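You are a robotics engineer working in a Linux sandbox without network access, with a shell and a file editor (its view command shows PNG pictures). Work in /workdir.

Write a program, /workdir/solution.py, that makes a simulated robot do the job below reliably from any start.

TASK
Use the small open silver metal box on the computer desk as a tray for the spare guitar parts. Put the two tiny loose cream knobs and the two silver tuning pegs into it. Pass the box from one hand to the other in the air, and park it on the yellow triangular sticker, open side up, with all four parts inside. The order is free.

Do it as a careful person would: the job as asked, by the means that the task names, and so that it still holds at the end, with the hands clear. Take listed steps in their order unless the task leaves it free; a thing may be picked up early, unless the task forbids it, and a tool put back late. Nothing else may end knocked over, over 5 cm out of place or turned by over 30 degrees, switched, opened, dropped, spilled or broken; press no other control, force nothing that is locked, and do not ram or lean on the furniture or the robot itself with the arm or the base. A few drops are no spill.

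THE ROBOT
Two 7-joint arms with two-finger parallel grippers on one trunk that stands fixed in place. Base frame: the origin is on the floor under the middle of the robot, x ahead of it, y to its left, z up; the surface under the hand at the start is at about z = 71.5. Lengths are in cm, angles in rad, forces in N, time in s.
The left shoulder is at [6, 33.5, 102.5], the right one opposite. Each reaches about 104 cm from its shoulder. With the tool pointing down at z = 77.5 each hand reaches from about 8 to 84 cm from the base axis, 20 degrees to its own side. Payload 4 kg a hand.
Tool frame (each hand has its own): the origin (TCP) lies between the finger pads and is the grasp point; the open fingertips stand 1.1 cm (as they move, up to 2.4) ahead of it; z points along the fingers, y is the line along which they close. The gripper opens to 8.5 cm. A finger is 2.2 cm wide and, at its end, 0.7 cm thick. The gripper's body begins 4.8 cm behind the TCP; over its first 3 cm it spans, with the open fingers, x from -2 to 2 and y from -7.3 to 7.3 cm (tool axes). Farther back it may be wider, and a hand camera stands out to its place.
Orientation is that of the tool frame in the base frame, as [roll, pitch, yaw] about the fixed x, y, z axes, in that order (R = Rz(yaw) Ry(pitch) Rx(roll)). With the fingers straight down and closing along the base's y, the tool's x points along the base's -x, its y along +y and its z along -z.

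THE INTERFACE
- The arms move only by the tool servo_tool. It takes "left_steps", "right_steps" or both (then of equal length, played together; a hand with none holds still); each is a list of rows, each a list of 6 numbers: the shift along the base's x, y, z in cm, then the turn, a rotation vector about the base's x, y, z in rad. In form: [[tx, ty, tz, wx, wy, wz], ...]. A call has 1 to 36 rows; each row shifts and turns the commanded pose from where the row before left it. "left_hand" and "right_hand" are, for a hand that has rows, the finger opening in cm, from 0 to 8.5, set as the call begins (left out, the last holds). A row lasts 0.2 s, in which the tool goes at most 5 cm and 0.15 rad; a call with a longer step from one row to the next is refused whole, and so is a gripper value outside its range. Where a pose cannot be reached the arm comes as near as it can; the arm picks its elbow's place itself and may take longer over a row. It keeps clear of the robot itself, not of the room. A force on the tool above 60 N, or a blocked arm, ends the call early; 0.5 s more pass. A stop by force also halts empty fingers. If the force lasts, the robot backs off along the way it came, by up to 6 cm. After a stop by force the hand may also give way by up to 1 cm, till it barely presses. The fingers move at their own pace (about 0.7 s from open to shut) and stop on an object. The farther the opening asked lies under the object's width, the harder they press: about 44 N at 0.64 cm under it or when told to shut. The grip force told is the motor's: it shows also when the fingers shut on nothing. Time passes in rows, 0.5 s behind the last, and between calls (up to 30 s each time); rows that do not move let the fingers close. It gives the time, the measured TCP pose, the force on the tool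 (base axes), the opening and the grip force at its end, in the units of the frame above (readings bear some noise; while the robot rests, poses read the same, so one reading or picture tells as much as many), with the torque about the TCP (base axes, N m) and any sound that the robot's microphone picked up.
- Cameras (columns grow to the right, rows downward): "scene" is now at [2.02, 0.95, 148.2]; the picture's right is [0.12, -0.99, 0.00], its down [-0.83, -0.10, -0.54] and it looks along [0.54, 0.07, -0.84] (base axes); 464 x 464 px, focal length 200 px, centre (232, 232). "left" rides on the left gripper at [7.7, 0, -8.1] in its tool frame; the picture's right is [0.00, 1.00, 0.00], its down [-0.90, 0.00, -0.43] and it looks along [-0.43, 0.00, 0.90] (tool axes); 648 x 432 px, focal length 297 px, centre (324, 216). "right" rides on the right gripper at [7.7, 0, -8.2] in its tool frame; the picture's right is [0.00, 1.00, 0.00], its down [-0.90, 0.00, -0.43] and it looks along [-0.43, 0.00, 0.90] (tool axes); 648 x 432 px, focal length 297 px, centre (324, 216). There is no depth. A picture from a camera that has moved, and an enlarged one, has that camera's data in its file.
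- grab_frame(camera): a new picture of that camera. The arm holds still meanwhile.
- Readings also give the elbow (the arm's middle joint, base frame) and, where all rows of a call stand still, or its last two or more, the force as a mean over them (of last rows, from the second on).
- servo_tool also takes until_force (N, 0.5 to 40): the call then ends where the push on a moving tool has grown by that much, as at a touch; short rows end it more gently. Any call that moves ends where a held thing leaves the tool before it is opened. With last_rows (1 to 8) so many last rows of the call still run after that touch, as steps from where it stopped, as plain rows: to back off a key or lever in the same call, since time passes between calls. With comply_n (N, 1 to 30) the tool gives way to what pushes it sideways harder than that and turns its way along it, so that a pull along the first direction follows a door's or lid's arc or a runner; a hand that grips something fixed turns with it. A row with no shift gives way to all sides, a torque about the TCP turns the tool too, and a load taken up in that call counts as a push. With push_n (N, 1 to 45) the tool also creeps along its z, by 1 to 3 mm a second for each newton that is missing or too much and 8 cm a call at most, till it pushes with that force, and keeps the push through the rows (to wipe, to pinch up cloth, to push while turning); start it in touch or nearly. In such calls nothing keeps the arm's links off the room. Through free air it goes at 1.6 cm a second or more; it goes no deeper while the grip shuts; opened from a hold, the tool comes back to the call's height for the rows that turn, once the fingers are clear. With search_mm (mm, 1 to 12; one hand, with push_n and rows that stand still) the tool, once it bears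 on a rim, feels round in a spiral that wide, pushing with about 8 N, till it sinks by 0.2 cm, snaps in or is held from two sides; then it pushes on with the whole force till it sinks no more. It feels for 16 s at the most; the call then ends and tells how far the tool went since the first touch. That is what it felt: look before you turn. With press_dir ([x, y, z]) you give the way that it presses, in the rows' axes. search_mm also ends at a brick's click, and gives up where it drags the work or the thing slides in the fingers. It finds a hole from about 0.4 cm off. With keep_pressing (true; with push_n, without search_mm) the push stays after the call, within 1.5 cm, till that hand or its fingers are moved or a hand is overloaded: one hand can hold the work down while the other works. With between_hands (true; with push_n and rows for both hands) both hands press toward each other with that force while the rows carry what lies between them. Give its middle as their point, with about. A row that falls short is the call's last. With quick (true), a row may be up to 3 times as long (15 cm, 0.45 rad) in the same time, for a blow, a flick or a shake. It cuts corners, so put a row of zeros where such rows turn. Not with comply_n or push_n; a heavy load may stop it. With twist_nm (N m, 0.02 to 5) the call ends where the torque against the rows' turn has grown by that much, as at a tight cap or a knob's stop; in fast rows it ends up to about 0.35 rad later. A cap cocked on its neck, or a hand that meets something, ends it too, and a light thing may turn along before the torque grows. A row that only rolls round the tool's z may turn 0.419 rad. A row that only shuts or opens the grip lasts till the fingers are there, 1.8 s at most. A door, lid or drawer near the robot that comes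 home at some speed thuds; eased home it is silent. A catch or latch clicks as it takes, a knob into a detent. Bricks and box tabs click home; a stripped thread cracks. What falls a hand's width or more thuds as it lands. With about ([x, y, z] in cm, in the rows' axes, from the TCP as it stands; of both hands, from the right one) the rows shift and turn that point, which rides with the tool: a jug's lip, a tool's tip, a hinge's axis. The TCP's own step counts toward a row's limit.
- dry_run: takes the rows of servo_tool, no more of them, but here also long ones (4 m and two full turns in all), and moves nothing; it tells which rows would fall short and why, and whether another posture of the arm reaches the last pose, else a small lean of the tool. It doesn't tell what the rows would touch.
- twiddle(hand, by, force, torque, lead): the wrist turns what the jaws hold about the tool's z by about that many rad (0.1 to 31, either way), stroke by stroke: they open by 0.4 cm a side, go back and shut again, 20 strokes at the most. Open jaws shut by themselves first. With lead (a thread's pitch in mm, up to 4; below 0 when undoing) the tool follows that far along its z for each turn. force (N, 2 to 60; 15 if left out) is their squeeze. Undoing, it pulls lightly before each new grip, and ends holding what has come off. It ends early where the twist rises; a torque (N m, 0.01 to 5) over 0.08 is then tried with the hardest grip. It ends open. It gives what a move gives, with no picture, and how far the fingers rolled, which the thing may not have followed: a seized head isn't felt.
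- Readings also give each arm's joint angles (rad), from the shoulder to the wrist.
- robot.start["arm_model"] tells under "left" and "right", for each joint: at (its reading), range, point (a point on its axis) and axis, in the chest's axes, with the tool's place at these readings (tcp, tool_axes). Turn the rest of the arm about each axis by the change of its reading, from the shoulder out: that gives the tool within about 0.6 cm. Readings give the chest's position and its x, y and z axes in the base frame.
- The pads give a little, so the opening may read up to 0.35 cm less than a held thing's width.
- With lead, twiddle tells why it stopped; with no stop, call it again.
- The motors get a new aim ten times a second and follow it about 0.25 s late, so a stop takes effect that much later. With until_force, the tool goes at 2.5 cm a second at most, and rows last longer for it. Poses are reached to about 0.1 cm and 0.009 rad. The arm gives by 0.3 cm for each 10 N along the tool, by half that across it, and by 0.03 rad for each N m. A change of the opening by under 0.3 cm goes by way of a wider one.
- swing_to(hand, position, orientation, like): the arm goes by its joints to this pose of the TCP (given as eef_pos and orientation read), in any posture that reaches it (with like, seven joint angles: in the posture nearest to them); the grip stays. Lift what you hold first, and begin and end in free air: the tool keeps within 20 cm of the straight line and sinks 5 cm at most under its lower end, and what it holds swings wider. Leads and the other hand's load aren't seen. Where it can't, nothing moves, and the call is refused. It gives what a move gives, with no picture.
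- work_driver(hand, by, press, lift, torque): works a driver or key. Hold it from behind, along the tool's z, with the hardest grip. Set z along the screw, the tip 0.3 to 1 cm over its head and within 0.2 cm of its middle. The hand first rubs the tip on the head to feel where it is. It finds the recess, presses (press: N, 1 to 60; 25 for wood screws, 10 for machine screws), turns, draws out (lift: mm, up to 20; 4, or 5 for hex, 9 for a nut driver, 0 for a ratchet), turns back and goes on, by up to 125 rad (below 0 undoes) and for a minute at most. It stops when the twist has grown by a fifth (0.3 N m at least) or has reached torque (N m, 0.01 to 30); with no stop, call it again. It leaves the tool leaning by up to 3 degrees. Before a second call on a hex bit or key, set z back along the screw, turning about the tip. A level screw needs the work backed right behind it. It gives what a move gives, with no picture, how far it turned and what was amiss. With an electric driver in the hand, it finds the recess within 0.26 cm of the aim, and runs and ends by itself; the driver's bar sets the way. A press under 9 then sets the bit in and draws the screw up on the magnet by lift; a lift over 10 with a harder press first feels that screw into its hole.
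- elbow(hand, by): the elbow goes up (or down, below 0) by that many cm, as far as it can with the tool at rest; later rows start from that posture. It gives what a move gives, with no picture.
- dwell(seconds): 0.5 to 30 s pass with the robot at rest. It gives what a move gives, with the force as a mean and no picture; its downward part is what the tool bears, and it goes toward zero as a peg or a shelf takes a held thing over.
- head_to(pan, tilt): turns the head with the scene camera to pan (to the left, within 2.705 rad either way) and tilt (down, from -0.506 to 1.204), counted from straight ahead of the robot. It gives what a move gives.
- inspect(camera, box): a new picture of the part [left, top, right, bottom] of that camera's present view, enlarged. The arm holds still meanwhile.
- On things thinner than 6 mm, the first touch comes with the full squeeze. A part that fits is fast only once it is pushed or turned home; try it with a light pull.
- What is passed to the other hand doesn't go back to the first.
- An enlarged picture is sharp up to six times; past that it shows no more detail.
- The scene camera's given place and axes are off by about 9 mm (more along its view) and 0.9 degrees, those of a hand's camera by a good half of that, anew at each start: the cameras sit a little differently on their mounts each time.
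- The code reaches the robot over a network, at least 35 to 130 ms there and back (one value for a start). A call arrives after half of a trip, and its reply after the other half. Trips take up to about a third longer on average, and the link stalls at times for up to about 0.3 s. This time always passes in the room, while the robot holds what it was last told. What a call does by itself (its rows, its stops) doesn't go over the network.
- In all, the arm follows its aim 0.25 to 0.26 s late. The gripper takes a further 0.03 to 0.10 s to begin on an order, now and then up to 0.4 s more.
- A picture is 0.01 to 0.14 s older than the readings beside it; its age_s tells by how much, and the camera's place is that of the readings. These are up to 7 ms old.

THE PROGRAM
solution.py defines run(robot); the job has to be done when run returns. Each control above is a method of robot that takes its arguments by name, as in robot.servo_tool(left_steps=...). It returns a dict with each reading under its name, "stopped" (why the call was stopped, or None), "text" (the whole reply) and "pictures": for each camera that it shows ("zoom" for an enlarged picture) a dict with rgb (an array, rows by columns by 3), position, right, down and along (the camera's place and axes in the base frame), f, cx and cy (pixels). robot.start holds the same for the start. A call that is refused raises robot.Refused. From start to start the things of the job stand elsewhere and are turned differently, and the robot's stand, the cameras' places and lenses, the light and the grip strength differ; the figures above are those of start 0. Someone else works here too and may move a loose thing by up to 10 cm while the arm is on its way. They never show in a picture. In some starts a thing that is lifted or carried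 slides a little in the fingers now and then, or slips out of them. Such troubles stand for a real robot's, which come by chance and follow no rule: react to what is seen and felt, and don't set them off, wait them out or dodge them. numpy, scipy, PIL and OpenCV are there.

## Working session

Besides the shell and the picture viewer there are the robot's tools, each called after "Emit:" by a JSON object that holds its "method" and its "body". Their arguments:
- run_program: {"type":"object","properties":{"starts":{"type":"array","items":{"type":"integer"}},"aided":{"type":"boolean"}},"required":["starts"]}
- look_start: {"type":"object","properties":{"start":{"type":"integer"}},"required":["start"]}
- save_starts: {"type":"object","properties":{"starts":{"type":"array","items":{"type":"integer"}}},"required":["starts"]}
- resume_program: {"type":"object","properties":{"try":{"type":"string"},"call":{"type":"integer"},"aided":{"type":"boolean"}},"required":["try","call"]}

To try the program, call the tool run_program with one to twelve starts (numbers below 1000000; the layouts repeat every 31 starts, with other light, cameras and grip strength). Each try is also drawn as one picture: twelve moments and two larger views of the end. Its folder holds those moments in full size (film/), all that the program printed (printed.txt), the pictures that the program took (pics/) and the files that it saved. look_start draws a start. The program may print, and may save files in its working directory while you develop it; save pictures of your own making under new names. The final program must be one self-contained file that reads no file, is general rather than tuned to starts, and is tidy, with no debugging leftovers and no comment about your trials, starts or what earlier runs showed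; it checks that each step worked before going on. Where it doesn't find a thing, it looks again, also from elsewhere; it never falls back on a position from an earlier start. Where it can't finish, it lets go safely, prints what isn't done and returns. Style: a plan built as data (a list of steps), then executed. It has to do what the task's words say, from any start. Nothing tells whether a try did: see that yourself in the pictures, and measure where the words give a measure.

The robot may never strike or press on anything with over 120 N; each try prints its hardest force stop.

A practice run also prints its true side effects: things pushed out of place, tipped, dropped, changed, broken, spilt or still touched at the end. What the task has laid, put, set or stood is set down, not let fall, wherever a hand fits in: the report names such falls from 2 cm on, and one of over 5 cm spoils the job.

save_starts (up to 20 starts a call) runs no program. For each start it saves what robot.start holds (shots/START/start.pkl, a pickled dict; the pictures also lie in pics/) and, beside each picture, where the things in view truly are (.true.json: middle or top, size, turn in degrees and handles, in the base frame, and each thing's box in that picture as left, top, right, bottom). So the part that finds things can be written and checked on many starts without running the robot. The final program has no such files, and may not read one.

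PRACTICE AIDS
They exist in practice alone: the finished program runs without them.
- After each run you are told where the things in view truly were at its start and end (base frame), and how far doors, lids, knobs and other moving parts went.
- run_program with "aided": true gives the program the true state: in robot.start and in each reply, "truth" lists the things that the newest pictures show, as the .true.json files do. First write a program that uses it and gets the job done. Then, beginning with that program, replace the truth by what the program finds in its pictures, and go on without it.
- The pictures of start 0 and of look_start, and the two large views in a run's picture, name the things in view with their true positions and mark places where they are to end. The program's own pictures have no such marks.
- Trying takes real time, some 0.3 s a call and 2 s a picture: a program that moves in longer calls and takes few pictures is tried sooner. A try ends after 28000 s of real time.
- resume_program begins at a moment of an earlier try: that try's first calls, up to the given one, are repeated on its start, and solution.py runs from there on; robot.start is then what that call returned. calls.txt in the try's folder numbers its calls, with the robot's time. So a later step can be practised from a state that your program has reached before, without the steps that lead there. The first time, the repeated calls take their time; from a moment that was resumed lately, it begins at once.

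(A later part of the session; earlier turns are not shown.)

```bash
cd /workdir; cat src/40_grasps* src/45_paths* src/50_body*
```

```text
# ---------------------------------------------------------------- ways to hold things

@dataclass
class Grip:
    """Where the pads meet a thing, in its frame. Without an axis they close across its z from any side."""
    point: tuple
    axis: tuple
    width: float
    opening: float
    depth: float        # how far the pads' lowest corner goes below the point
    cost: float = 0.0
    offsets: tuple = (0.0,)

    def fits(self, width):
        """Whether fingers that have shut to this width hold the thing as planned."""
        return max(self.width - 0.4, self.width / 2) < width < self.width + 0.7


GRIPS = {
    "knob": [Grip((0, 0, 1.2), None, 1.1, opening, 0.65, cost, (0, -0.3, 0.3, -0.55, 0.55))
             for opening, cost in ((3.0, 0), (2.2, 0.5))]
    + [Grip((0, 0, 0.9), (0, 0, 1), 1.8, 3.4, 0.45)],               # both ends
    "peg": [Grip((-1.0, 0, 2.45), None, 0.6, 2.6, 0.55),            # post
            Grip((-1.1, 0, 0.7), (0, 1, 0), 1.6, 3.6, 0.45, 1.0),   # body
            Grip((1.55, 0, 0.87), (0, 1, 0), 1.75, 3.6, 0.6, 1.2),  # button
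            Grip((1.55, 0, 0.87), (0, 0, 1), 1.75, 3.6, 0.6, 1.2),
            Grip((0, 0, 0.75), (1, 0, 0), 4.3, 6.0, 0.5, 2.0)],     # both ends
    "box": [Grip((x, 0, 2.4), (0, 1, 0), BOX_WIDTH, 8.5, 1.3, 0.1 * abs(x)) for x in (-4.2, -3, 0, 3, 4.2)]
    + [Grip((s * (BOX_LENGTH - WALL) / 2, 0, 2.5), (1, 0, 0), WALL, 2.6, 1.1, 2.0) for s in (-1, 1)]
    + [Grip((x, s * (BOX_WIDTH - WALL) / 2, 2.5), (0, 1, 0), WALL, 2.6, 1.1, 2.5)
       for x in (-3, 0, 3) for s in (-1, 1)],
}
TILTS = (0, 10, 20, 28, 35, 42, 48, 54, 60, 66)
SCOOP_TILTS = (54, 60, 64, 68, 71, 74, 76)


@dataclass
class Grasp:
    tool: np.ndarray
    grip: Grip
    cost: float


def tool_at(corner, azimuth, tilt, flipped, width):
    """The tool pose that puts the pads' lowest corner on a point."""
    axes = aim(azimuth, tilt, flipped)
    return pose(corner + axes @ (PAD_HALF if flipped else -PAD_HALF, 0, -tip_reach(width)), axes)


def chord_middle(depth, tilt):
    """How far the middle of the pads' level chord, `depth` over their lowest corner, lies ahead of that corner."""
    t = np.radians(max(tilt, 0.01))
    return (min(depth / np.tan(t), (2 * PAD_HALF - depth * np.sin(t)) / np.cos(t)) - depth * np.tan(t)) / 2


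def grasps_of(thing, scooping=False):
    """For each grip that suits the way the thing lies, its grasps from all sides. They lean with a leaning box.

    Scooping grasps reach far under things: they hold with the very fingertips, nearly level, with the camera on top.
    """
    base = thing.frame if thing.kind == "box" else pose()
    thing = Thing(thing.kind, np.linalg.inv(base) @ thing.frame)
    axes, lowest = thing.frame[:3, :3], thing.bottom()
    for grip in GRIPS[thing.kind]:
        rolling = grip.axis is None and abs(axes[2, 2]) < 0.9
        if grip.axis is None and not rolling:
            azimuths = np.arange(0, 360, 5 if scooping else 10)
        else:
            closing = unit(np.cross(UP, axes[:, 2])) if rolling else axes @ grip.axis
            if abs(closing[2]) > 0.35:
                continue
            azimuths = heading(closing) + np.array([-90, 90])
        point = carry(thing.frame, grip.point)
        depth = min(grip.depth + 0.1 * scooping, point[2] - lowest - (0.1 if rolling else 0.25))
        if scooping:
            holds = [(tilt, True, beyond, 2 - 3 * beyond) for tilt in SCOOP_TILTS for beyond in (0.05, 0.25, 0.5)]
        else:
            holds = [(tilt, flipped, offset - chord_middle(depth, tilt), 0.3 * flipped + 4 * offset ** 2 + abs(offset))
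                     for tilt, flipped, offset in itertools.product(TILTS, (False, True), grip.offsets)]
        aheads = [about_z(azimuth)[:, 0] for azimuth in azimuths]
        yield grip, [Grasp(base @ tool_at(point - depth * UP + beyond * ahead, azimuth, tilt, flipped, grip.width),
                           grip, grip.cost + 2 * rolling + (tilt / 40) ** 2 + cost)
                     for azimuth, ahead in zip(azimuths, aheads) for tilt, flipped, beyond, cost in holds]


def shortfall(clearance, wanted):
    """A cost that grows from 0 to 1 as a clearance shrinks from what is wanted to nothing."""
    return np.maximum(1 - clearance / wanted, 0) ** 2


# ---------------------------------------------------------------- ways through the room

class PathFinder:
    """Finds a way through joint space that keeps an arm clear, and what it carries low over clear ground."""
    SWEEP = np.array([60, 70, 45, 50, 25, 33, 10.0])    # cm that the hand moves for a radian of each joint
    GROUND = Obstacles(CLEAR_GROUND)
    OVER_GROUND, OVER_DESK = (Obstacles([Solid(solid.frame, (*solid.half[:2], 99)) for solid in solids])
                              for solids in (CLEAR_GROUND, [DESK_TOP]))

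    def __init__(self, arm, balls, obstacles, desk, load, random):
        self.arm, self.balls, self.obstacles = arm, balls, obstacles
        self.desk, self.load, self.random = desk, load, random
        self.ends = self.at_ends = self.margin = None

    def plan(self, start, goal):
        """The postures to swing through."""
        self.ends, self.margin = np.array([start, goal]), 1.2
        self.at_ends = self.arm.clearance(self.ends, self.balls, self.obstacles)
        sketches = [[start, goal]] + [self.low_way() for _ in range(3)]
        ways = [way for sketch in sketches for way in self.relaxed(sketch)]
        for margin in (1.8, 1.8, 1.2):
            if not ways:
                self.margin = margin
                sketch, self.margin = self.search(start, goal), 1.15
                ways = self.relaxed(sketch)
        if not ways:
            raise Trouble("no free way for the arm")
        return self.corners(min(ways, key=lambda way: way[0])[1], 7 if self.load else 60)[1:]

    def room(self, joints):
        """Positive where the arm keeps its margin, which shrinks towards ends that are tighter themselves."""
        at_ends = self.at_ends - 0.2 * abs(self.at_ends) - 0.15
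        near_ends = (at_ends + 0.06 * self.length(joints[:, None], self.ends)).min(1)
        return self.arm.clearance(joints, self.balls, self.obstacles) - np.minimum(self.margin, near_ends)

    def load_places(self, tools):
        return carry(np.linalg.inv(self.desk) @ tools, [self.load.frame[:3, 3]])[:, 0]

    def strain(self, joints):
        """What each cm of a way costs at these postures."""
        tools, links, gaps = self.arm.gaps(joints, self.balls, self.obstacles)
        pressure = np.hstack([shortfall(links, 5.5), shortfall(gaps, np.where(self.balls[:, 3] > 0, 3.6, 3.0))])
        total = (1 + 20 * np.linalg.norm(pressure, axis=1) + 150 * shortfall(np.hstack([links, gaps]).min(1), 2.2)
                 + 3 * shortfall(self.arm.slack(joints), 0.3))
        if self.load:
            places = self.load_places(tools)
            away = self.GROUND.distance(places)
            total += 0.8 * np.hypot(np.maximum(away - 2.5, 0), 1)
            for region, weight in ((self.OVER_GROUND, 11), (self.OVER_DESK, 18)):
                total += weight * (1 + np.tanh(region.distance(places) / (1.2 + 0.3 * away)))
            if self.load.thing.kind == "box":
                total += 300 * (1 - tools[:, 2, :3] @ self.load.up)
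        return total

    def low_postures(self, ends, count=12000):
        """Random postures that hold the load a little over the furniture between two places."""
        places = self.random.uniform((1, ends[:, 1].min(), 0), (max(*ends[:, 0], 18), ends[:, 1].max(), 0), (count, 3))
        places = ground(places) + UP * (3 + self.random.exponential(1.5, (count, 1)))
        angles = self.random.uniform((0, 120, 0), (360, 180, 360), (count, 3))
        tools = shifted(np.tile(np.eye(4), (count, 1, 1)), carry(self.desk, places))
        tools[:, :3, :3] = Rotation.from_euler("ZYZ", angles, degrees=True).as_matrix()
        tools = tools @ pose(-self.load.frame[:3, 3])
        joints = self.arm.rough_postures(tools[self.obstacles.clearance(tools, self.balls) > 1.5])
        return self.random.permutation(joints)[:19000]

    def low_way(self, links=30):
        """For a long carry of a part, the cheapest free chain through a random web of low postures, or None."""
        if not self.load or self.load.thing.kind == "box":
            return None
        ends = self.load_places(self.arm.forward(self.ends)[0])
        if np.linalg.norm(ends[1] - ends[0]) < 25:
            return None
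        round_ends = self.ends + self.random.normal(0, 6, (600, 2, 7)) / self.SWEEP
        nodes = np.vstack([self.ends, *round_ends, self.low_postures(ends)])
        strains = self.strain(nodes)
        kept = (strains < 60) & (self.arm.slack(nodes) > 0.1) | (np.arange(len(nodes)) < 2)
        nodes, strains = nodes[kept], strains[kept]
        if len(nodes) <= links:
            return None
        lengths, near = (found[:, 1:] for found in cKDTree(nodes * self.SWEEP).query(nodes * self.SWEEP, links + 1))
        web = sparse.csr_matrix(((lengths * (strains[:, None] + strains[near]) / 2).ravel(), near.ravel(),
                                 links * np.arange(len(nodes) + 1)), (len(nodes), len(nodes)))
        web, tolls, best, lowest = web.maximum(web.T), {}, None, 1e5
        for _ in range(80):
            totals, before = dijkstra(web, indices=0, return_predecessors=True)
            if totals[1] > 0.85 * lowest:
                break
            chain = [1]
            while chain[0]:
                chain.insert(0, before[chain[0]])
            steps = list(zip(chain, chain[1:]))
            for i, j in set(steps) - set(tolls):
                tolls[i, j] = web[i, j] = web[j, i] = self.toll(nodes[[i, j]]) if self.free(nodes[i], nodes[j]) else 1e6
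            if sum(map(tolls.get, steps)) < lowest:
                best, lowest = list(nodes[chain]), sum(map(tolls.get, steps))
        return best

    def toll(self, path):
        return sum(self.length(a, b) * self.strain(self.line(a, b, 3)).mean() for a, b in zip(path, path[1:]))

    def length(self, a, b):
        return np.linalg.norm((a - b) * self.SWEEP, axis=-1)

    def line(self, a, b, step=1.2):
        return np.linspace(a, b, int(self.length(a, b) / step) + 2)

    def free(self, a, b):
        line = self.line(a, b)
        return all(self.room(part).min() > 0 for part in (line[3::7], line) if len(part))

    def extend(self, tree, goal, limit):
        """Grows a tree of (joints, parent) towards a goal; tells whether it grew and whether it arrived."""
        near = int(np.argmin(self.length(np.array([node for node, _ in tree]), goal)))
        line = self.line(tree[near][0], goal)
        count = 1
        while count < min(len(line), limit):
            blocked = self.room(line[count:count + 10]) <= 0
            count += int(np.argmax(blocked)) if blocked.any() else len(blocked)
            if blocked.any():
                break
        if count > 2 or count == len(line):
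            tree.append((line[count - 1], near))
        return count > 2 or count == len(line), count == len(line)

    def search(self, start, goal, rounds=600):
        if self.free(start, goal):
            return [start, goal]
        trees = [[(start, None)], [(goal, None)]]
        for i in range(rounds):
            spread = self.random.choice((0.15, 0.3, 0.6)) * (1 + 2 * i / rounds)
            sample = start + self.random.uniform(-0.1, 1.1) * (goal - start) + self.random.normal(0, spread, 7)
            sample = np.clip(sample, self.arm.low + 0.1, self.arm.high - 0.1)
            mine, other = trees[i % 2], trees[1 - i % 2]
            if self.extend(mine, sample, 21)[0] and self.extend(other, mine[-1][0], np.inf)[1]:
                return self.shorten(self.branch(trees[0])[::-1] + self.branch(trees[1])[1:])
        return None

    @staticmethod
    def branch(tree):
        nodes, index = [], len(tree) - 1
        while index is not None:
            node, index = tree[index]
            nodes.append(node)
        return nodes

    def shorten(self, path):
        for i in range(60):
            if len(path) > 2:
                a, b = sorted(self.random.choice(len(path) - 1, 2, replace=False))
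                cut = [path[k] + self.random.uniform() * (path[k + 1] - path[k]) for k in (a, b)]
                if self.free(*cut):
                    path = path[:a + 1] + cut + path[b + 1:]
            if i % 20 == 19:
                kept = [0]
                while kept[-1] < len(path) - 1:
                    later = range(len(path) - 1, kept[-1] + 1, -1)
                    kept.append(next((k for k in later if self.free(path[kept[-1]], path[k])), kept[-1] + 1))
                path = [path[k] for k in kept]
        return path

    def divided(self, path):
        return np.vstack([self.line(a, b, 6)[:-1] for a, b in zip(path, path[1:])] + [path[-1]])

    def spaced(self, path, step):
        marks = np.r_[0, np.cumsum(self.length(np.array(path[1:]), np.array(path[:-1])))]
        even = np.linspace(0, marks[-1], int(np.clip(marks[-1] / step, 3, 50)) + 1)
        return np.column_stack([np.interp(even, marks, column) for column in np.transpose(path)])

    def relaxed(self, path):
        """Lets a path settle like an elastic band. Gives the toll and the postures of its last free stage, if any."""
        if path is None:
            return []
        probes, stiffness = np.vstack([np.zeros(7), 0.05 * np.eye(7)]), 0.2

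        def cost(flat):
            nodes = np.vstack([band[0], flat.reshape(-1, 7), band[-1]])
            steps = np.diff(nodes, axis=0)
            lengths = np.linalg.norm(steps, axis=1, keepdims=True) + 1e-6
            middles = (nodes[1:] + nodes[:-1])[:, None] / 2
            strains = self.strain(((middles + probes) / self.SWEEP).reshape(-1, 7)).reshape(-1, 8)
            push = lengths * (strains[:, 1:] - strains[:, :1]) / 0.05 / 2
            pull = steps * (strains[:, :1] / lengths + 2 * stiffness)
            slope = push[1:] + push[:-1] + pull[:-1] - pull[1:]
            return (strains[:, :1] * lengths + stiffness * lengths ** 2).sum(), slope.ravel()

        stages, last = [self.divided(path)], np.inf
        for _ in range(10):
            band = self.spaced(stages[-1], 6) * self.SWEEP
            low = np.maximum(band[1:-1] - 5, (self.arm.low + 0.1) * self.SWEEP).ravel()
            high = np.minimum(band[1:-1] + 5, (self.arm.high - 0.1) * self.SWEEP).ravel()
            result = minimize(cost, band[1:-1].ravel(), jac=True, method="L-BFGS-B", options={"maxfun": 10},
                              bounds=np.column_stack([low, np.maximum(low, high)]))
            stages.append(np.vstack([band[0], result.x.reshape(-1, 7), band[-1]]) / self.SWEEP)
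            if result.fun > 0.97 * last:
                break
            last = result.fun
        free = (stage for stage in reversed(stages) if all(map(self.free, stage, stage[1:])))
        return [(self.toll(stage), stage) for stage in itertools.islice(free, 1)]

    def corners(self, path, stride):
        """Fewer postures for the same way, between which the tool goes `stride` at most, nearly straight."""
        path = self.divided(path)
        track = self.arm.forward(path)[0][:, :3, 3]

        def direct(i, k):
            line = self.line(path[i], path[k])
            places = self.arm.forward(line)[0][:, :3, 3]
            return (self.length(path[i:k, None], line).min(1).max() < 3 and np.abs(path[k] - path[i]).max() < 2
                    and np.linalg.norm(track[k] - track[i]) < stride
                    and np.linalg.norm(places - np.linspace(track[i], track[k], len(line)), axis=1).max() < 10
                    and places[:, 2].min() > min(track[i, 2], track[k, 2]) - 2 and self.free(path[i], path[k]))

        kept = [0]
        while kept[-1] < len(path) - 1:
            end = kept[-1] + 1
            while end < len(path) - 1 and direct(kept[-1], end + 1):
                end += 1
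            kept.append(end)
        return path[kept]


# ---------------------------------------------------------------- moving

@dataclass
class Load:
    """A held thing: its frame and what was up as it lay, both in tool axes, and its width in the fingers."""
    thing: Thing
    frame: np.ndarray
    up: np.ndarray
    grip: Grip
    width: float

    @classmethod
    def taken(cls, thing, tool, grip):
        """A box is to be carried upright, however it lay."""
        frame = np.linalg.inv(tool) @ thing.frame
        return cls(thing, frame, frame[:3, 2] if thing.kind == "box" else tool[2, :3], grip, grip.width)

    def balls(self):
        balls = self.thing.balls()
        return np.column_stack([carry(self.frame, balls[:, :3]), balls[:, 3]])


@dataclass
class Routes:
    """The postures from which an arm can follow a chain of straight moves, and where each one ends."""
    first: np.ndarray
    last: np.ndarray
    cost: np.ndarray

    def __len__(self):
        return len(self.cost)

    def costs_from(self, joints):
        return self.cost + np.linalg.norm((self.first - np.asarray(joints)[..., None, :]) * JOINT_COST, axis=-1)

    def best(self, joints, then=None):
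        """The best first posture when coming from `joints`, with an eye on the routes that follow."""
        costs = self.costs_from(joints)
        if then is not None:
            costs = costs + 2 * then.costs_from(self.last).min(1)
        return self.first[np.argmin(costs)]


JOINT_COST = np.array([1, 1.2, 0.8, 1, 0.7, 0.8, 0.6])
STRAY = 12.0        # how far a thing may go when it is moved or falls
REST = {"left": (26, 47, 112), "right": (26, -47, 114)}


class Body:
    """The robot, what it holds, what it knows to stand around it, and its collision-free moves."""

    def __init__(self, robot):
        self.robot, self.state = robot, robot.start
        self.arms = {hand: Arm(robot.start, hand) for hand in HANDS}
        self.loads = dict.fromkeys(HANDS)
        self.desk = self.sticker = None
        self.doubt = 0.0        # how far the furniture may be from where it is believed to be
        self.things = []
        self.contents = []      # the parts in the box, in its frame; they are not among the things
        self.lost = []          # things as they were last believed to be, before they went missing
        self.fallen = []        # the kinds of those that slipped and have not been looked for
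        self.random = np.random.default_rng(0)

    def call(self, control, **arguments):
        try:
            reply = getattr(self.robot, control)(**arguments)
        except self.robot.Refused as refusal:
            raise Trouble(f"{control} was refused: {refusal}") from None
        if "left_eef_pos" in reply:
            self.state = reply
        return reply

    def tool(self, hand):
        axes = Rotation.from_euler("xyz", self.state[f"{hand}_orientation"]).as_matrix()
        return pose(self.state[f"{hand}_eef_pos"], axes)

    def joints(self, hand):
        return np.array(self.state[f"{hand}_joint angles"])

    def opening(self, hand):
        return float(np.clip(self.state[f"{hand}_width"], 0, 8.5))

    # What is in the way.

    def furniture(self):
        return [Solid(self.desk @ s.frame, s.half, s.pad + self.doubt, s.round) for s in FURNITURE]

    def held(self):
        """The things in the hands, at their present places."""
        for hand, load in self.loads.items():
            if load:
                load.thing.frame = self.tool(hand) @ load.frame
        return [load.thing for load in self.loads.values() if load]

    def loose(self, but=()):
        """The things that lie about. A missing box may be anywhere round its last place, or on the whole desk."""
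        solids = [s for thing in self.things if thing not in [*but, *self.held()] for s in thing.bulk()]
        if not self.known("box"):
            heights = self.desk[2, 3] + np.array([0, BOX_HEIGHT])
            solids += ([drum(*box.place[:2], heights, STRAY + BOX_LENGTH / 2) for box in self.missing("box")[:1]]
                       or [DESK_TOP.within(shifted(self.desk, BOX_HEIGHT * UP))])
        return solids

    def known(self, kind):
        return [thing for thing in self.things if thing.kind == kind]

    def missing(self, kind):
        return [thing for thing in reversed(self.lost) if thing.kind == kind]

    def stowed(self, box):
        return [Thing(part.kind, box.frame @ part.frame) for part in self.contents]

    def stow(self, part, box):
        self.things.remove(part)
        part.frame = np.linalg.inv(box.frame) @ part.frame
        self.contents.append(part)

    def lose(self, thing):
        self.things.remove(thing)
        self.lost.append(thing)

    def other_arm(self, hand):
        other = OTHER[hand]
        solids = self.arms[other].solids(self.joints(other), self.opening(other))
        load = self.loads[other]
        return solids + (Thing(load.thing.kind, self.tool(other) @ load.frame).solids() if load else [])

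    def obstacles(self, hand):
        return Obstacles(self.furniture() + TRUNK + self.loose() + self.other_arm(hand))

    def balls(self, hand):
        balls, load = hand_balls(self.opening(hand), fine=False), self.loads[hand]
        return np.vstack([balls, load.balls()]) if load else balls

    def routes(self, hand, poses, beside=(), margin=0.7):
        """The postures from which straight moves through these poses keep the arm's links clear."""
        arm = self.arms[hand]
        first = arm.postures(poses[0]) if arm.reaches(np.array(poses)).all() else np.empty((0, 7))
        if not len(first):
            return Routes(first, first, np.empty(0))
        obstacles = Obstacles(self.furniture() + TRUNK + list(beside))
        joints, good = first, np.ones(len(first), bool)
        slack, room = np.full((2, len(first)), np.inf)
        for target in poses:
            joints, reached = arm.follow(joints, target)
            _, points, _ = arm.forward(joints)
            centres, radii = arm.link_balls(points)
            room = np.minimum(room, (obstacles.distance(centres) - radii).min(1))
            slack = np.minimum(slack, arm.slack(joints))
            good &= reached
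        hand_room = obstacles.clearance(np.array(poses), HAND_BODY).min()
        good &= (room > margin) & (slack > 0.08) & (hand_room > margin - 0.5)
        cost = 3 * shortfall(room, 5) + 3 * shortfall(slack, 0.45) + (np.maximum(140 - points[:, 3, 2], 0) / 25) ** 2
        return Routes(first[good], joints[good], cost[good])

    # Moves.

    def check_loads(self, reply):
        if "left the tool" in (reply["stopped"] or ""):
            self.call("dwell", seconds=1)
        for hand, load in self.loads.items():
            if load and self.opening(hand) < load.width - max(0.35 * load.width, 0.12):
                self.held()
                self.loads[hand] = None
                if load.thing not in self.held():
                    self.lose(load.thing)
                    self.fallen.append(load.thing.kind)
                self.fingers(hand, load.width)
                raise Trouble(f"the {load.thing.kind} slipped out of the {hand} hand")

    def line(self, hand, target, step=1.5, touch=None):
        """A straight move. With `touch` (N) it ends at a contact and tells whether there was one."""
        shift, turn = gap(self.tool(hand), target)
        rows = int(min(max(np.linalg.norm(shift) / step, np.linalg.norm(turn) / 0.06) + 1, 36))
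        guard = {"until_force": touch} if touch else {}
        reply = self.call("servo_tool", **{f"{hand}_steps": [(np.r_[shift, turn] / rows).tolist()] * rows}, **guard)
        self.check_loads(reply)
        if reply["stopped"] and touch:
            return True
        if not close(self.tool(hand), target, 0.8, 0.08):
            raise Trouble(f"the {hand} hand fell short of its aim ({reply['stopped']})")
        return False

    def feel(self, hand, target, step, touch):
        """A straight move that ends at a lasting contact; tells how far short of the target it ended."""
        short = np.inf
        for _ in range(3):
            touched = self.line(hand, target, step, touch)
            before, short = short, np.linalg.norm(gap(self.tool(hand), target)[0])
            if not touched or short < 0.45 or before - short < 0.35:
                break
        return short

    def fingers(self, hand, opening):
        if abs(opening - self.opening(hand)) > 0.15:
            opening = float(np.clip(opening, 0, 8.5))
            self.call("servo_tool", **{f"{hand}_steps": [[0.0] * 6] * 2, f"{hand}_hand": opening})

    def swing(self, hand, joints, halvings=3):
        """A move by the joints. If it is refused, it is made in halves, and the shortest piece as a guarded line."""
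        (tool,), _, _ = self.arms[hand].forward(joints)
        try:
            reply = self.call("swing_to", hand=hand, position=tool[:3, 3].tolist(), like=joints.tolist(),
                              orientation=Rotation.from_matrix(tool[:3, :3]).as_euler("xyz").tolist())
        except Trouble:
            if halvings:
                self.swing(hand, (self.joints(hand) + joints) / 2, halvings - 1)
                self.swing(hand, joints, halvings - 1)
            elif self.feel(hand, tool, step=1.0, touch=6) > 1.5:
                raise
            return
        self.check_loads(reply)
        if not close(self.tool(hand), tool, 1.5, 0.15):
            raise Trouble(f"the {hand} arm did not arrive ({reply['stopped']})")

    def travel(self, hand, goal):
        """Takes the arm to a posture round everything that is known; with a load, slowly and low over clear ground."""
        start, load = self.joints(hand), self.loads[hand]
        if np.abs(goal - start).max() > 0.01:
            finder = PathFinder(self.arms[hand], self.balls(hand), self.obstacles(hand), self.desk, load, self.random)
            for joints in finder.plan(start, goal):
                self.swing(hand, joints)

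    def rise(self, hand, height):
        """Takes a hand straight up, as far towards a height over the desk as there is room."""
        tool = self.tool(hand)
        track = along([tool, shifted(tool, max(self.desk[2, 3] + height - tool[2, 3], 0) * UP)], 9)
        room = Obstacles(self.furniture() + self.other_arm(hand)).clearance(track, self.balls(hand))
        free = np.logical_and.accumulate((room >= min(room[0], 1)) & self.arms[hand].reaches(track))
        if free.any() and track[free][-1, 2, 3] > tool[2, 3] + 0.5:
            self.line(hand, track[free][-1])

    def at_rest(self, hand):
        return np.linalg.norm(self.tool(hand)[:3, 3] - REST[hand]) < 2

    def rest(self, hand):
        """Takes an empty hand out of the way, to the robot's own side."""
        if not self.at_rest(hand) and not self.loads[hand]:
            options = [self.routes(hand, [pose(REST[hand], aim(azimuth, 0))]) for azimuth in range(0, 360, 60)]
            routes = min(filter(len, options), key=lambda option: option.costs_from(self.joints(hand)).min())
            self.travel(hand, routes.best(self.joints(hand)))
```

```bash
cd /workdir; cat src/60_planner.py
```

```text
# ---------------------------------------------------------------- choosing poses

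STANDOFF = 8.0      # how far before a thing the hand stops for a last look
HOVER = 5.0         # how high over its place a thing is brought before it is lowered
PASS_HEIGHT = 6.0
RELEASE = 0.7       # how much the fingers open inside the box


@dataclass
class Pick:
    hand: str
    grip: Grip
    way_in: np.ndarray      # poses from the standoff to the grasp
    way_out: np.ndarray
    posture: np.ndarray


def inside(box, thing):
    x, y, z = carry(np.linalg.inv(box.frame), carry(thing.frame, (0, 0, 0.6)))
    return abs(x) < BOX_LENGTH / 2 and abs(y) < BOX_WIDTH / 2 and 0 < z < BOX_HEIGHT


class Planner:
    """Picks, from many candidates, the poses that leave the most room and that the arms can reach."""

    def __init__(self, body):
        self.body = body
        self.takes = []     # each grip of the box with its grasps, in the box's frame
        for grip, grasps in grasps_of(Thing("box", np.eye(4))):
            room = INSIDES["box"].clearance(np.array([g.tool for g in grasps]), finger_balls(grip.opening))
            if room.max() > 0.3:
                self.takes.append((grip, list(itertools.compress(grasps, room > 0.3))))

    def clear_grasps(self, thing, scooping):
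        """The grasps at which the hand touches nothing, best first. Unless it scoops, it can come straight in."""
        body = self.body
        fixed = body.furniture() + TRUNK + [s for box in body.known("box") if box is not thing for s in box.bulk()]
        furniture, itself = Obstacles(fixed), Obstacles(thing.solids())
        neighbours = body.loose(but=[thing])
        if thing.kind == "box":
            neighbours += [s for part in body.stowed(thing) for s in part.solids()]
        graze = 0.25 if thing.kind == "knob" else -0.1
        found = []
        for grip, grasps in grasps_of(thing, scooping):
            tools, costs = np.array([g.tool for g in grasps]), np.array([g.cost for g in grasps])
            kept = np.flatnonzero(np.any([arm.reaches(tools) for arm in body.arms.values()], 0))
            wide, shut = hand_balls(grip.opening), finger_balls(grip.width)
            upper, pads = wide[wide[:, 3] > 0], wide[wide[:, 3] == 0]
            lifts = np.clip(0.15 - furniture.clearance(tools[kept], np.vstack([pads, shut[shut[:, 3] == 0]])), 0, 0.25)
            tools[kept], costs[kept] = shifted(tools[kept], lifts[:, None] * UP), costs[kept] + 6 * lifts
            if scooping:
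                checks = [(furniture, upper, (0,), 0.0, 0.8, 6)]
            else:
                checks = [(furniture, upper, (0, 3, 5.5, STANDOFF), 0.5, 2.0, 3),
                          (furniture, pads, (3, 5.5, STANDOFF), 0.5, 1.5, 1)]
            checks += [(furniture, pads, (0,), 0.1, 0.2, 1), (itself, wide, (0, 1.5), 0.15, 0.4, 1),
                       (itself, finger_balls(grip.width + 0.5), (0,), 0.1, 0.2, 1)]
            if neighbours:
                checks += [(Obstacles(neighbours), wide, (0, 1, 2.5, 5), -graze, 0.8, 2),
                           (Obstacles(neighbours), shut, (0,), -graze, 0.6, 2)]
            for obstacles, balls, backs, least, wanted, weight in checks:
                room = np.min([obstacles.clearance(backed(tools[kept], back), balls) for back in backs], 0)
                costs[kept] += weight * shortfall(room, wanted)
                kept = kept[room > least]
            found += [Grasp(tools[i], grip, costs[i]) for i in kept]
        return sorted(found, key=lambda grasp: grasp.cost)[:80 if scooping else None]

    def straight_ways(self, thing, grasp):
        """The way in along the fingers, and a way out: straight up where there is room, else from under things."""
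        obstacles = Obstacles(self.body.furniture() + TRUNK + self.body.loose(but=[thing]))
        balls = np.vstack([hand_balls(grasp.grip.width), Load.taken(thing, grasp.tool, grasp.grip).balls()])
        back, side = -grasp.tool[:3, 2], grasp.tool[:3, 1]
        level = unit(back * (1, 1, 0))
        options = [(UP, end) for end in (4.5 * UP, 3.5 * UP + 2 * level, 2.5 * UP + 3.5 * level, 6 * back, 9 * back)]
        options += [(back, 9 * back)] + [(0.6 * UP, 0.6 * UP + slide, 3 * UP + slide)
                                         for slide in (6 * level, 6 * side, -6 * side, 10 * level, 9 * side, -9 * side)]
        best, highest = None, -np.inf
        for number, shifts in enumerate(options):
            if 2.7 - 0.05 * number < highest:
                break
            poses = [shifted(grasp.tool, shift) for shift in shifts]
            room = obstacles.clearance(along(poses, 6), balls)
            merit = min(room[-1], 2) + min(room.min(), 0.7) - 0.05 * number
            if room[-1] > 1 and room.min() > -0.25 and merit > highest:
                best, highest = poses if number else poses[1:], merit
        return best and ([backed(grasp.tool, distance) for distance in (STANDOFF, STANDOFF / 2, 0)], best)

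    def scooping_ways(self, thing, grasp):
        """A way in on which the fingers tip up as they go under something, and the same way out."""
        obstacles = Obstacles(self.body.furniture() + TRUNK + self.body.loose(but=[thing]))
        level = unit(-grasp.tool[:3, 2] * (1, 1, 0))
        side = np.cross(level, UP)
        near = shifted(grasp.tool, 1.5 * level + 0.2 * UP)
        tips = carry(near, (0, 0, tip_reach(grasp.grip.width)))
        ends = [shifted(turned(near, tips, side, turn), back * level + aside * side + up * UP)
                for back, aside, up, turn in itertools.product((2, 4, 6), (-1.5, 0, 1.5), (0.4, 1.2), (0, 6, 12, 18))]
        tracks = np.array([along([near, end], 5) for end in ends])
        wrist = np.array([(0, 0, -self.body.arms["right"].wrist, 6.5)])
        hand_room, wrist_room = (obstacles.clearance(tracks.reshape(-1, 4, 4), balls).reshape(-1, 5)
                                 for balls in (hand_balls(grasp.grip.opening, fine=False), wrist))
        best = np.argmax(3 * np.minimum(hand_room[:, 1:].min(1), 0.4) + np.minimum(hand_room[:, -1], 1.5)
                         + 0.5 * np.minimum(wrist_room.min(1), 2))
        if hand_room[best].min() < 0 or hand_room[best, -1] < 0.6:
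            return None
        return [*tracks[best, ::-2], grasp.tool], list(tracks[best, ::2])

    def pick(self, thing, hands, sequel, scooping):
        """The best pick for which `sequel(hand, load)` finds routes that go on from it, or None."""
        body, best, lowest, extras = self.body, None, np.inf, {}
        find_ways, margin = (self.scooping_ways, 0.2) if scooping else (self.straight_ways, 0.7)
        for grasp in self.clear_grasps(thing, scooping):
            if grasp.cost + 1.0 > lowest:
                break
            load = Load.taken(thing, grasp.tool, grasp.grip)
            attitude = grasp.tool[2, :3] if grasp.grip.axis is None else load.frame[:3].ravel()
            for hand in hands:
                alike = (hand, grasp.grip.width, *np.round(attitude, 1))
                if grasp.cost + extras.get(alike, 0) + 0.5 > lowest or extras.get(alike) == np.inf:
                    continue
                ways = body.arms[hand].reaches(grasp.tool) and find_ways(thing, grasp)
                routes = body.routes(hand, ways[0] + ways[1][-1:], margin=margin) if ways else ()
                if not len(routes):
                    continue
                then, cost = sequel(hand, load)[:2]
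                extras[alike] = cost + (then.cost.min() if len(then) else 0)
                if len(then):
                    cost += grasp.cost + (routes.cost + 0.4 * then.costs_from(routes.last).min(1)).min()
                    if cost < lowest:
                        lowest = cost
                        best = Pick(hand, grasp.grip, *map(np.array, ways), routes.best(body.joints(hand), then))
        return best

    def park(self, hand, load):
        return self.stand(hand, load, self.body.sticker)

    def stand(self, hand, load, spot):
        """The routes, cost and tool pose for setting a load down on a spot, pointing at the right shoulder."""
        body = self.body
        bearing = heading(spot - body.arms["right"].shoulder)
        turns = np.arange(-90, 270, 10)
        axes = Rotation.align_vectors([UP], [load.up])[0].as_matrix() @ load.frame[:3, :3]
        rest = pose(-Thing(load.thing.kind, pose(axes=axes)).bottom() * UP, about_z(-heading(axes[:, 0])) @ axes)
        frames = np.array([pose(spot, about_z(bearing + turn)) @ rest for turn in turns])
        tools = frames @ np.linalg.inv(load.frame)
        around = Obstacles(body.furniture()[1:] + body.loose(but=[load.thing]))
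        load_room = around.clearance(frames, load.thing.balls())
        hand_room = np.min([around.clearance(t, hand_balls(load.grip.opening))
                            for t in (tools, backed(tools, 3), shifted(tools, HOVER * UP))], 0)
        costs = 6 * np.sin(np.radians(turns)) ** 2 + 8 * shortfall(load_room, 4) + 3 * shortfall(hand_room, 2)
        for i in np.argsort(costs):
            if load_room[i] > 0.5 and hand_room[i] > 0.4:
                routes = body.routes(hand, [shifted(tools[i], HOVER * UP), tools[i], backed(tools[i], 6)])
                if len(routes) and routes.cost.min() < 3:
                    return routes, costs[i], tools[i]
        return (), np.inf, None

    def aside(self, hand, load):
        """The same for a free place on the desk's front strip, clear of the sticker and in reach of both hands."""
        body = self.body
        places = carry(body.desk, [(x, y, 0) for x in (6, 9, 12) for y in range(-66, -8, 2)])
        room = Obstacles(body.furniture()[1:] + body.loose(but=[load.thing])).distance(places + 3 * UP)
        room = np.minimum(room, np.linalg.norm(places - body.sticker, axis=1) - 7)
        costs = 200 * shortfall(room, 8) + np.linalg.norm(places - carry(body.desk, (8, -26, 0)), axis=1)
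        options = (self.stand(hand, load, place) for place in places[np.argsort(costs)[:8]])
        return next((option for option in options if len(option[0])), ((), np.inf, None))

    def takes_beside(self, load):
        """The grasps of a held box, in its frame, that leave room for the hand that holds it, best first."""
        giving = np.linalg.inv(load.frame)
        hand = Obstacles([s for back in (0, 3, 6) for s in hand_solids(backed(giving, back), load.grip.opening)])
        takes = []
        for grip, grasps in self.takes:
            tools = np.array([g.tool for g in grasps])
            room = np.min([hand.clearance(backed(tools, back), hand_balls(grip.opening)) for back in (0, 3)], 0)
            takes += [Grasp(g.tool, grip, g.cost + 5 * shortfall(r, 3.5)) for g, r in zip(grasps, room) if r > 1.2]
        return sorted(takes, key=lambda grasp: grasp.cost)

    def meeting(self, giver, load):
        """The giver's routes, the cost and the taker's grasp for a pass in the air over the free desk."""
        body, taker, giving = self.body, OTHER[giver], np.linalg.inv(load.frame)
        sites = [(x, y, turn) for x in (7, 10) for y in (-10, -16, -22) for turn in range(0, 360, 15)]
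        boxes = body.desk @ np.array([pose((x, y, PASS_HEIGHT), about_z(turn)) for x, y, turn in sites])
        around = Obstacles(body.furniture() + TRUNK + body.loose(but=[load.thing]))

        def room_for(tools, opening):
            balls = hand_balls(opening, fine=False)
            return np.min([around.clearance(backed(tools, back), balls) for back in (0, STANDOFF)], 0)

        def strain(arm, tools):
            line = tools[:, :3, 3] - arm.wrist * tools[:, :3, 2] - arm.shoulder
            return (np.where(arm.reaches(tools), 0, np.inf) + ((np.linalg.norm(line, axis=1) - 52) / 18) ** 2
                    - 1.5 * (unit(line) * tools[:, :3, 2]).sum(1))

        room = np.minimum(room_for(boxes @ giving, load.grip.opening), around.clearance(boxes, load.thing.balls()))
        site_costs = np.where(room > 2.5, strain(body.arms[giver], boxes @ giving), np.inf)
        for take in self.takes_beside(load)[:8]:
            taken = Load.taken(load.thing, load.thing.frame @ take.tool, take.grip)
            parking, park_cost, _ = self.park(taker, taken)
            if not len(parking):
                continue
            tools = boxes @ take.tool
            costs = np.where(room_for(tools, take.grip.opening) > 2.5,
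                             site_costs + strain(body.arms[taker], tools), np.inf)
            for i in np.argsort(costs)[:min(4, np.isfinite(costs).sum())]:
                gives = body.routes(giver, [boxes[i] @ giving, backed(boxes[i] @ giving, STANDOFF)],
                                    hand_solids(tools[i], take.grip.opening))
                if not len(gives):
                    continue
                arm = body.arms[giver].solids(gives.first[np.argmin(gives.cost)], load.grip.width)
                takings = body.routes(taker, [backed(tools[i], STANDOFF), tools[i]], arm)
                if len(takings):
                    cost = take.cost + park_cost + (takings.cost + 0.4 * parking.costs_from(takings.last).min(1)).min()
                    return gives, cost, take
        return (), np.inf, None

    def drop(self, hand, load):
        """The routes, cost and tool pose for setting a part down in the box: on its floor, else on what it holds."""
        box, = self.body.known("box")
        contents = self.body.stowed(box)
        for avoided, tipping, extra in ((contents, (0, 30), 0), (contents, (30, 80), 0), ([], (0, 30), 30)):
            routes, cost, tool = self.drop_between(hand, load, box, avoided, tipping)
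            if len(routes):
                break
        return routes, cost + extra, tool

    def drop_poses(self, hand, load, box, tipping):
        """Tool poses that stand a part on the box's floor, tipped by an angle within a range, and their costs.

        Knobs are packed towards the far end of the box and pegs towards the near one.
        """
        held, fingers = load.balls(), finger_balls(load.width + RELEASE)
        natural = np.degrees(np.arccos(np.clip(-load.up[2], -1, 1)))
        outward = np.sign(box.frame[:3, 0] @ (box.place - self.body.arms["right"].shoulder))
        end = outward if load.thing.kind == "knob" else -outward
        spots = np.array([(x, y, FLOOR + 0.1) for x in np.arange(-4.5, 4.6, 0.3) for y in (-1.2, -0.5, 0, 0.5, 1.2)])
        tools, costs = [np.empty((0, 4, 4))], [np.empty(0)]
        for azimuth, tilt, flipped in itertools.product(range(0, 360, 15), {round(natural), 0, 15, 28, 40}, (0, 1)):
            axes = aim(azimuth, tilt, flipped)
            points = held[:, :3] @ axes.T
            low, high = (points - held[:, 3:]).min(0), (points + held[:, 3:]).max(0)
            origin = -(low + high) / 2
            origin[2] = -min(low[2], (fingers[:, :3] @ axes.T)[:, 2].min() - 0.1)
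            tipped = np.degrees(np.arccos(np.clip(axes[2] @ load.up, -1, 1)))
            reached = self.body.arms[hand].reaches(box.frame @ pose(origin + HOVER * UP, axes))
            if tipping[0] <= tipped < tipping[1] and tilt < 60 and reached:
                tools.append(box.frame @ shifted(np.tile(pose(origin, axes), (len(spots), 1, 1)), spots))
                costs.append((tipped / 15) ** 2 + 0.5 * (4 - end * spots[:, 0] + (high[0] - low[0]) / 2))
        return np.concatenate(tools), np.concatenate(costs)

    def drop_between(self, hand, load, box, contents, tipping):
        """The best of those poses at which the part and the fingers fit between the walls and the contents."""
        body = self.body
        held, fingers = load.balls(), finger_balls(load.width + RELEASE)
        tools, costs = self.drop_poses(hand, load, box, tipping)
        near = [s for thing in contents for s in thing.solids()] + [s.within(box.frame) for s in box_walls(2.5)]
        shadows = Obstacles([Solid(s.frame, (*s.half[:2], 9), s.pad, s.round) if lean(s.frame) < 10 else s
                             for s in near])
        room = shadows.clearance(tools, held)
        fits = room > 0.3
        falls = np.array([0, 0.6, 1.1])
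        tools = np.concatenate([shifted(tools[fits], fall * UP) for fall in falls])
        costs = ((costs + 6 * shortfall(room, 0.9))[fits] + 1.5 * falls[:, None]).ravel()
        balls, pads = np.vstack([HAND_BODY, fingers]), fingers[fingers[:, 3] == 0]
        walls = Obstacles(near)
        around = Obstacles(body.furniture()[1:] + body.loose(but=[load.thing, box]) + box.solids())
        order, best, failed = np.argsort(costs), ((), np.inf, None), set()
        for chunk in np.array_split(order, len(order) // 400 + 1):
            if not len(chunk) or costs[chunk[0]] > best[1]:
                break
            chunk = chunk[walls.clearance(tools[chunk], pads[::4]) > 0.2]
            room = np.minimum(walls.clearance(tools[chunk], pads), around.clearance(tools[chunk], balls))
            chunk, room = chunk[room > 0.2], room[room > 0.2]
            for cost, i in sorted(zip(costs[chunk] + 3 * shortfall(room, 0.7), chunk)):
                way, track = tools[i][:3, :3].tobytes(), along([tools[i], shifted(tools[i], HOVER * UP)], 6)
                if cost < best[1] and way not in failed and around.clearance(track, balls).min() > 0.2:
                    routes = body.routes(hand, [track[-1], tools[i]])
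                    if len(routes) and routes.cost.min() < 4:
                        best = routes, cost, tools[i]
                    else:
                        failed.add(way)
        return best
```

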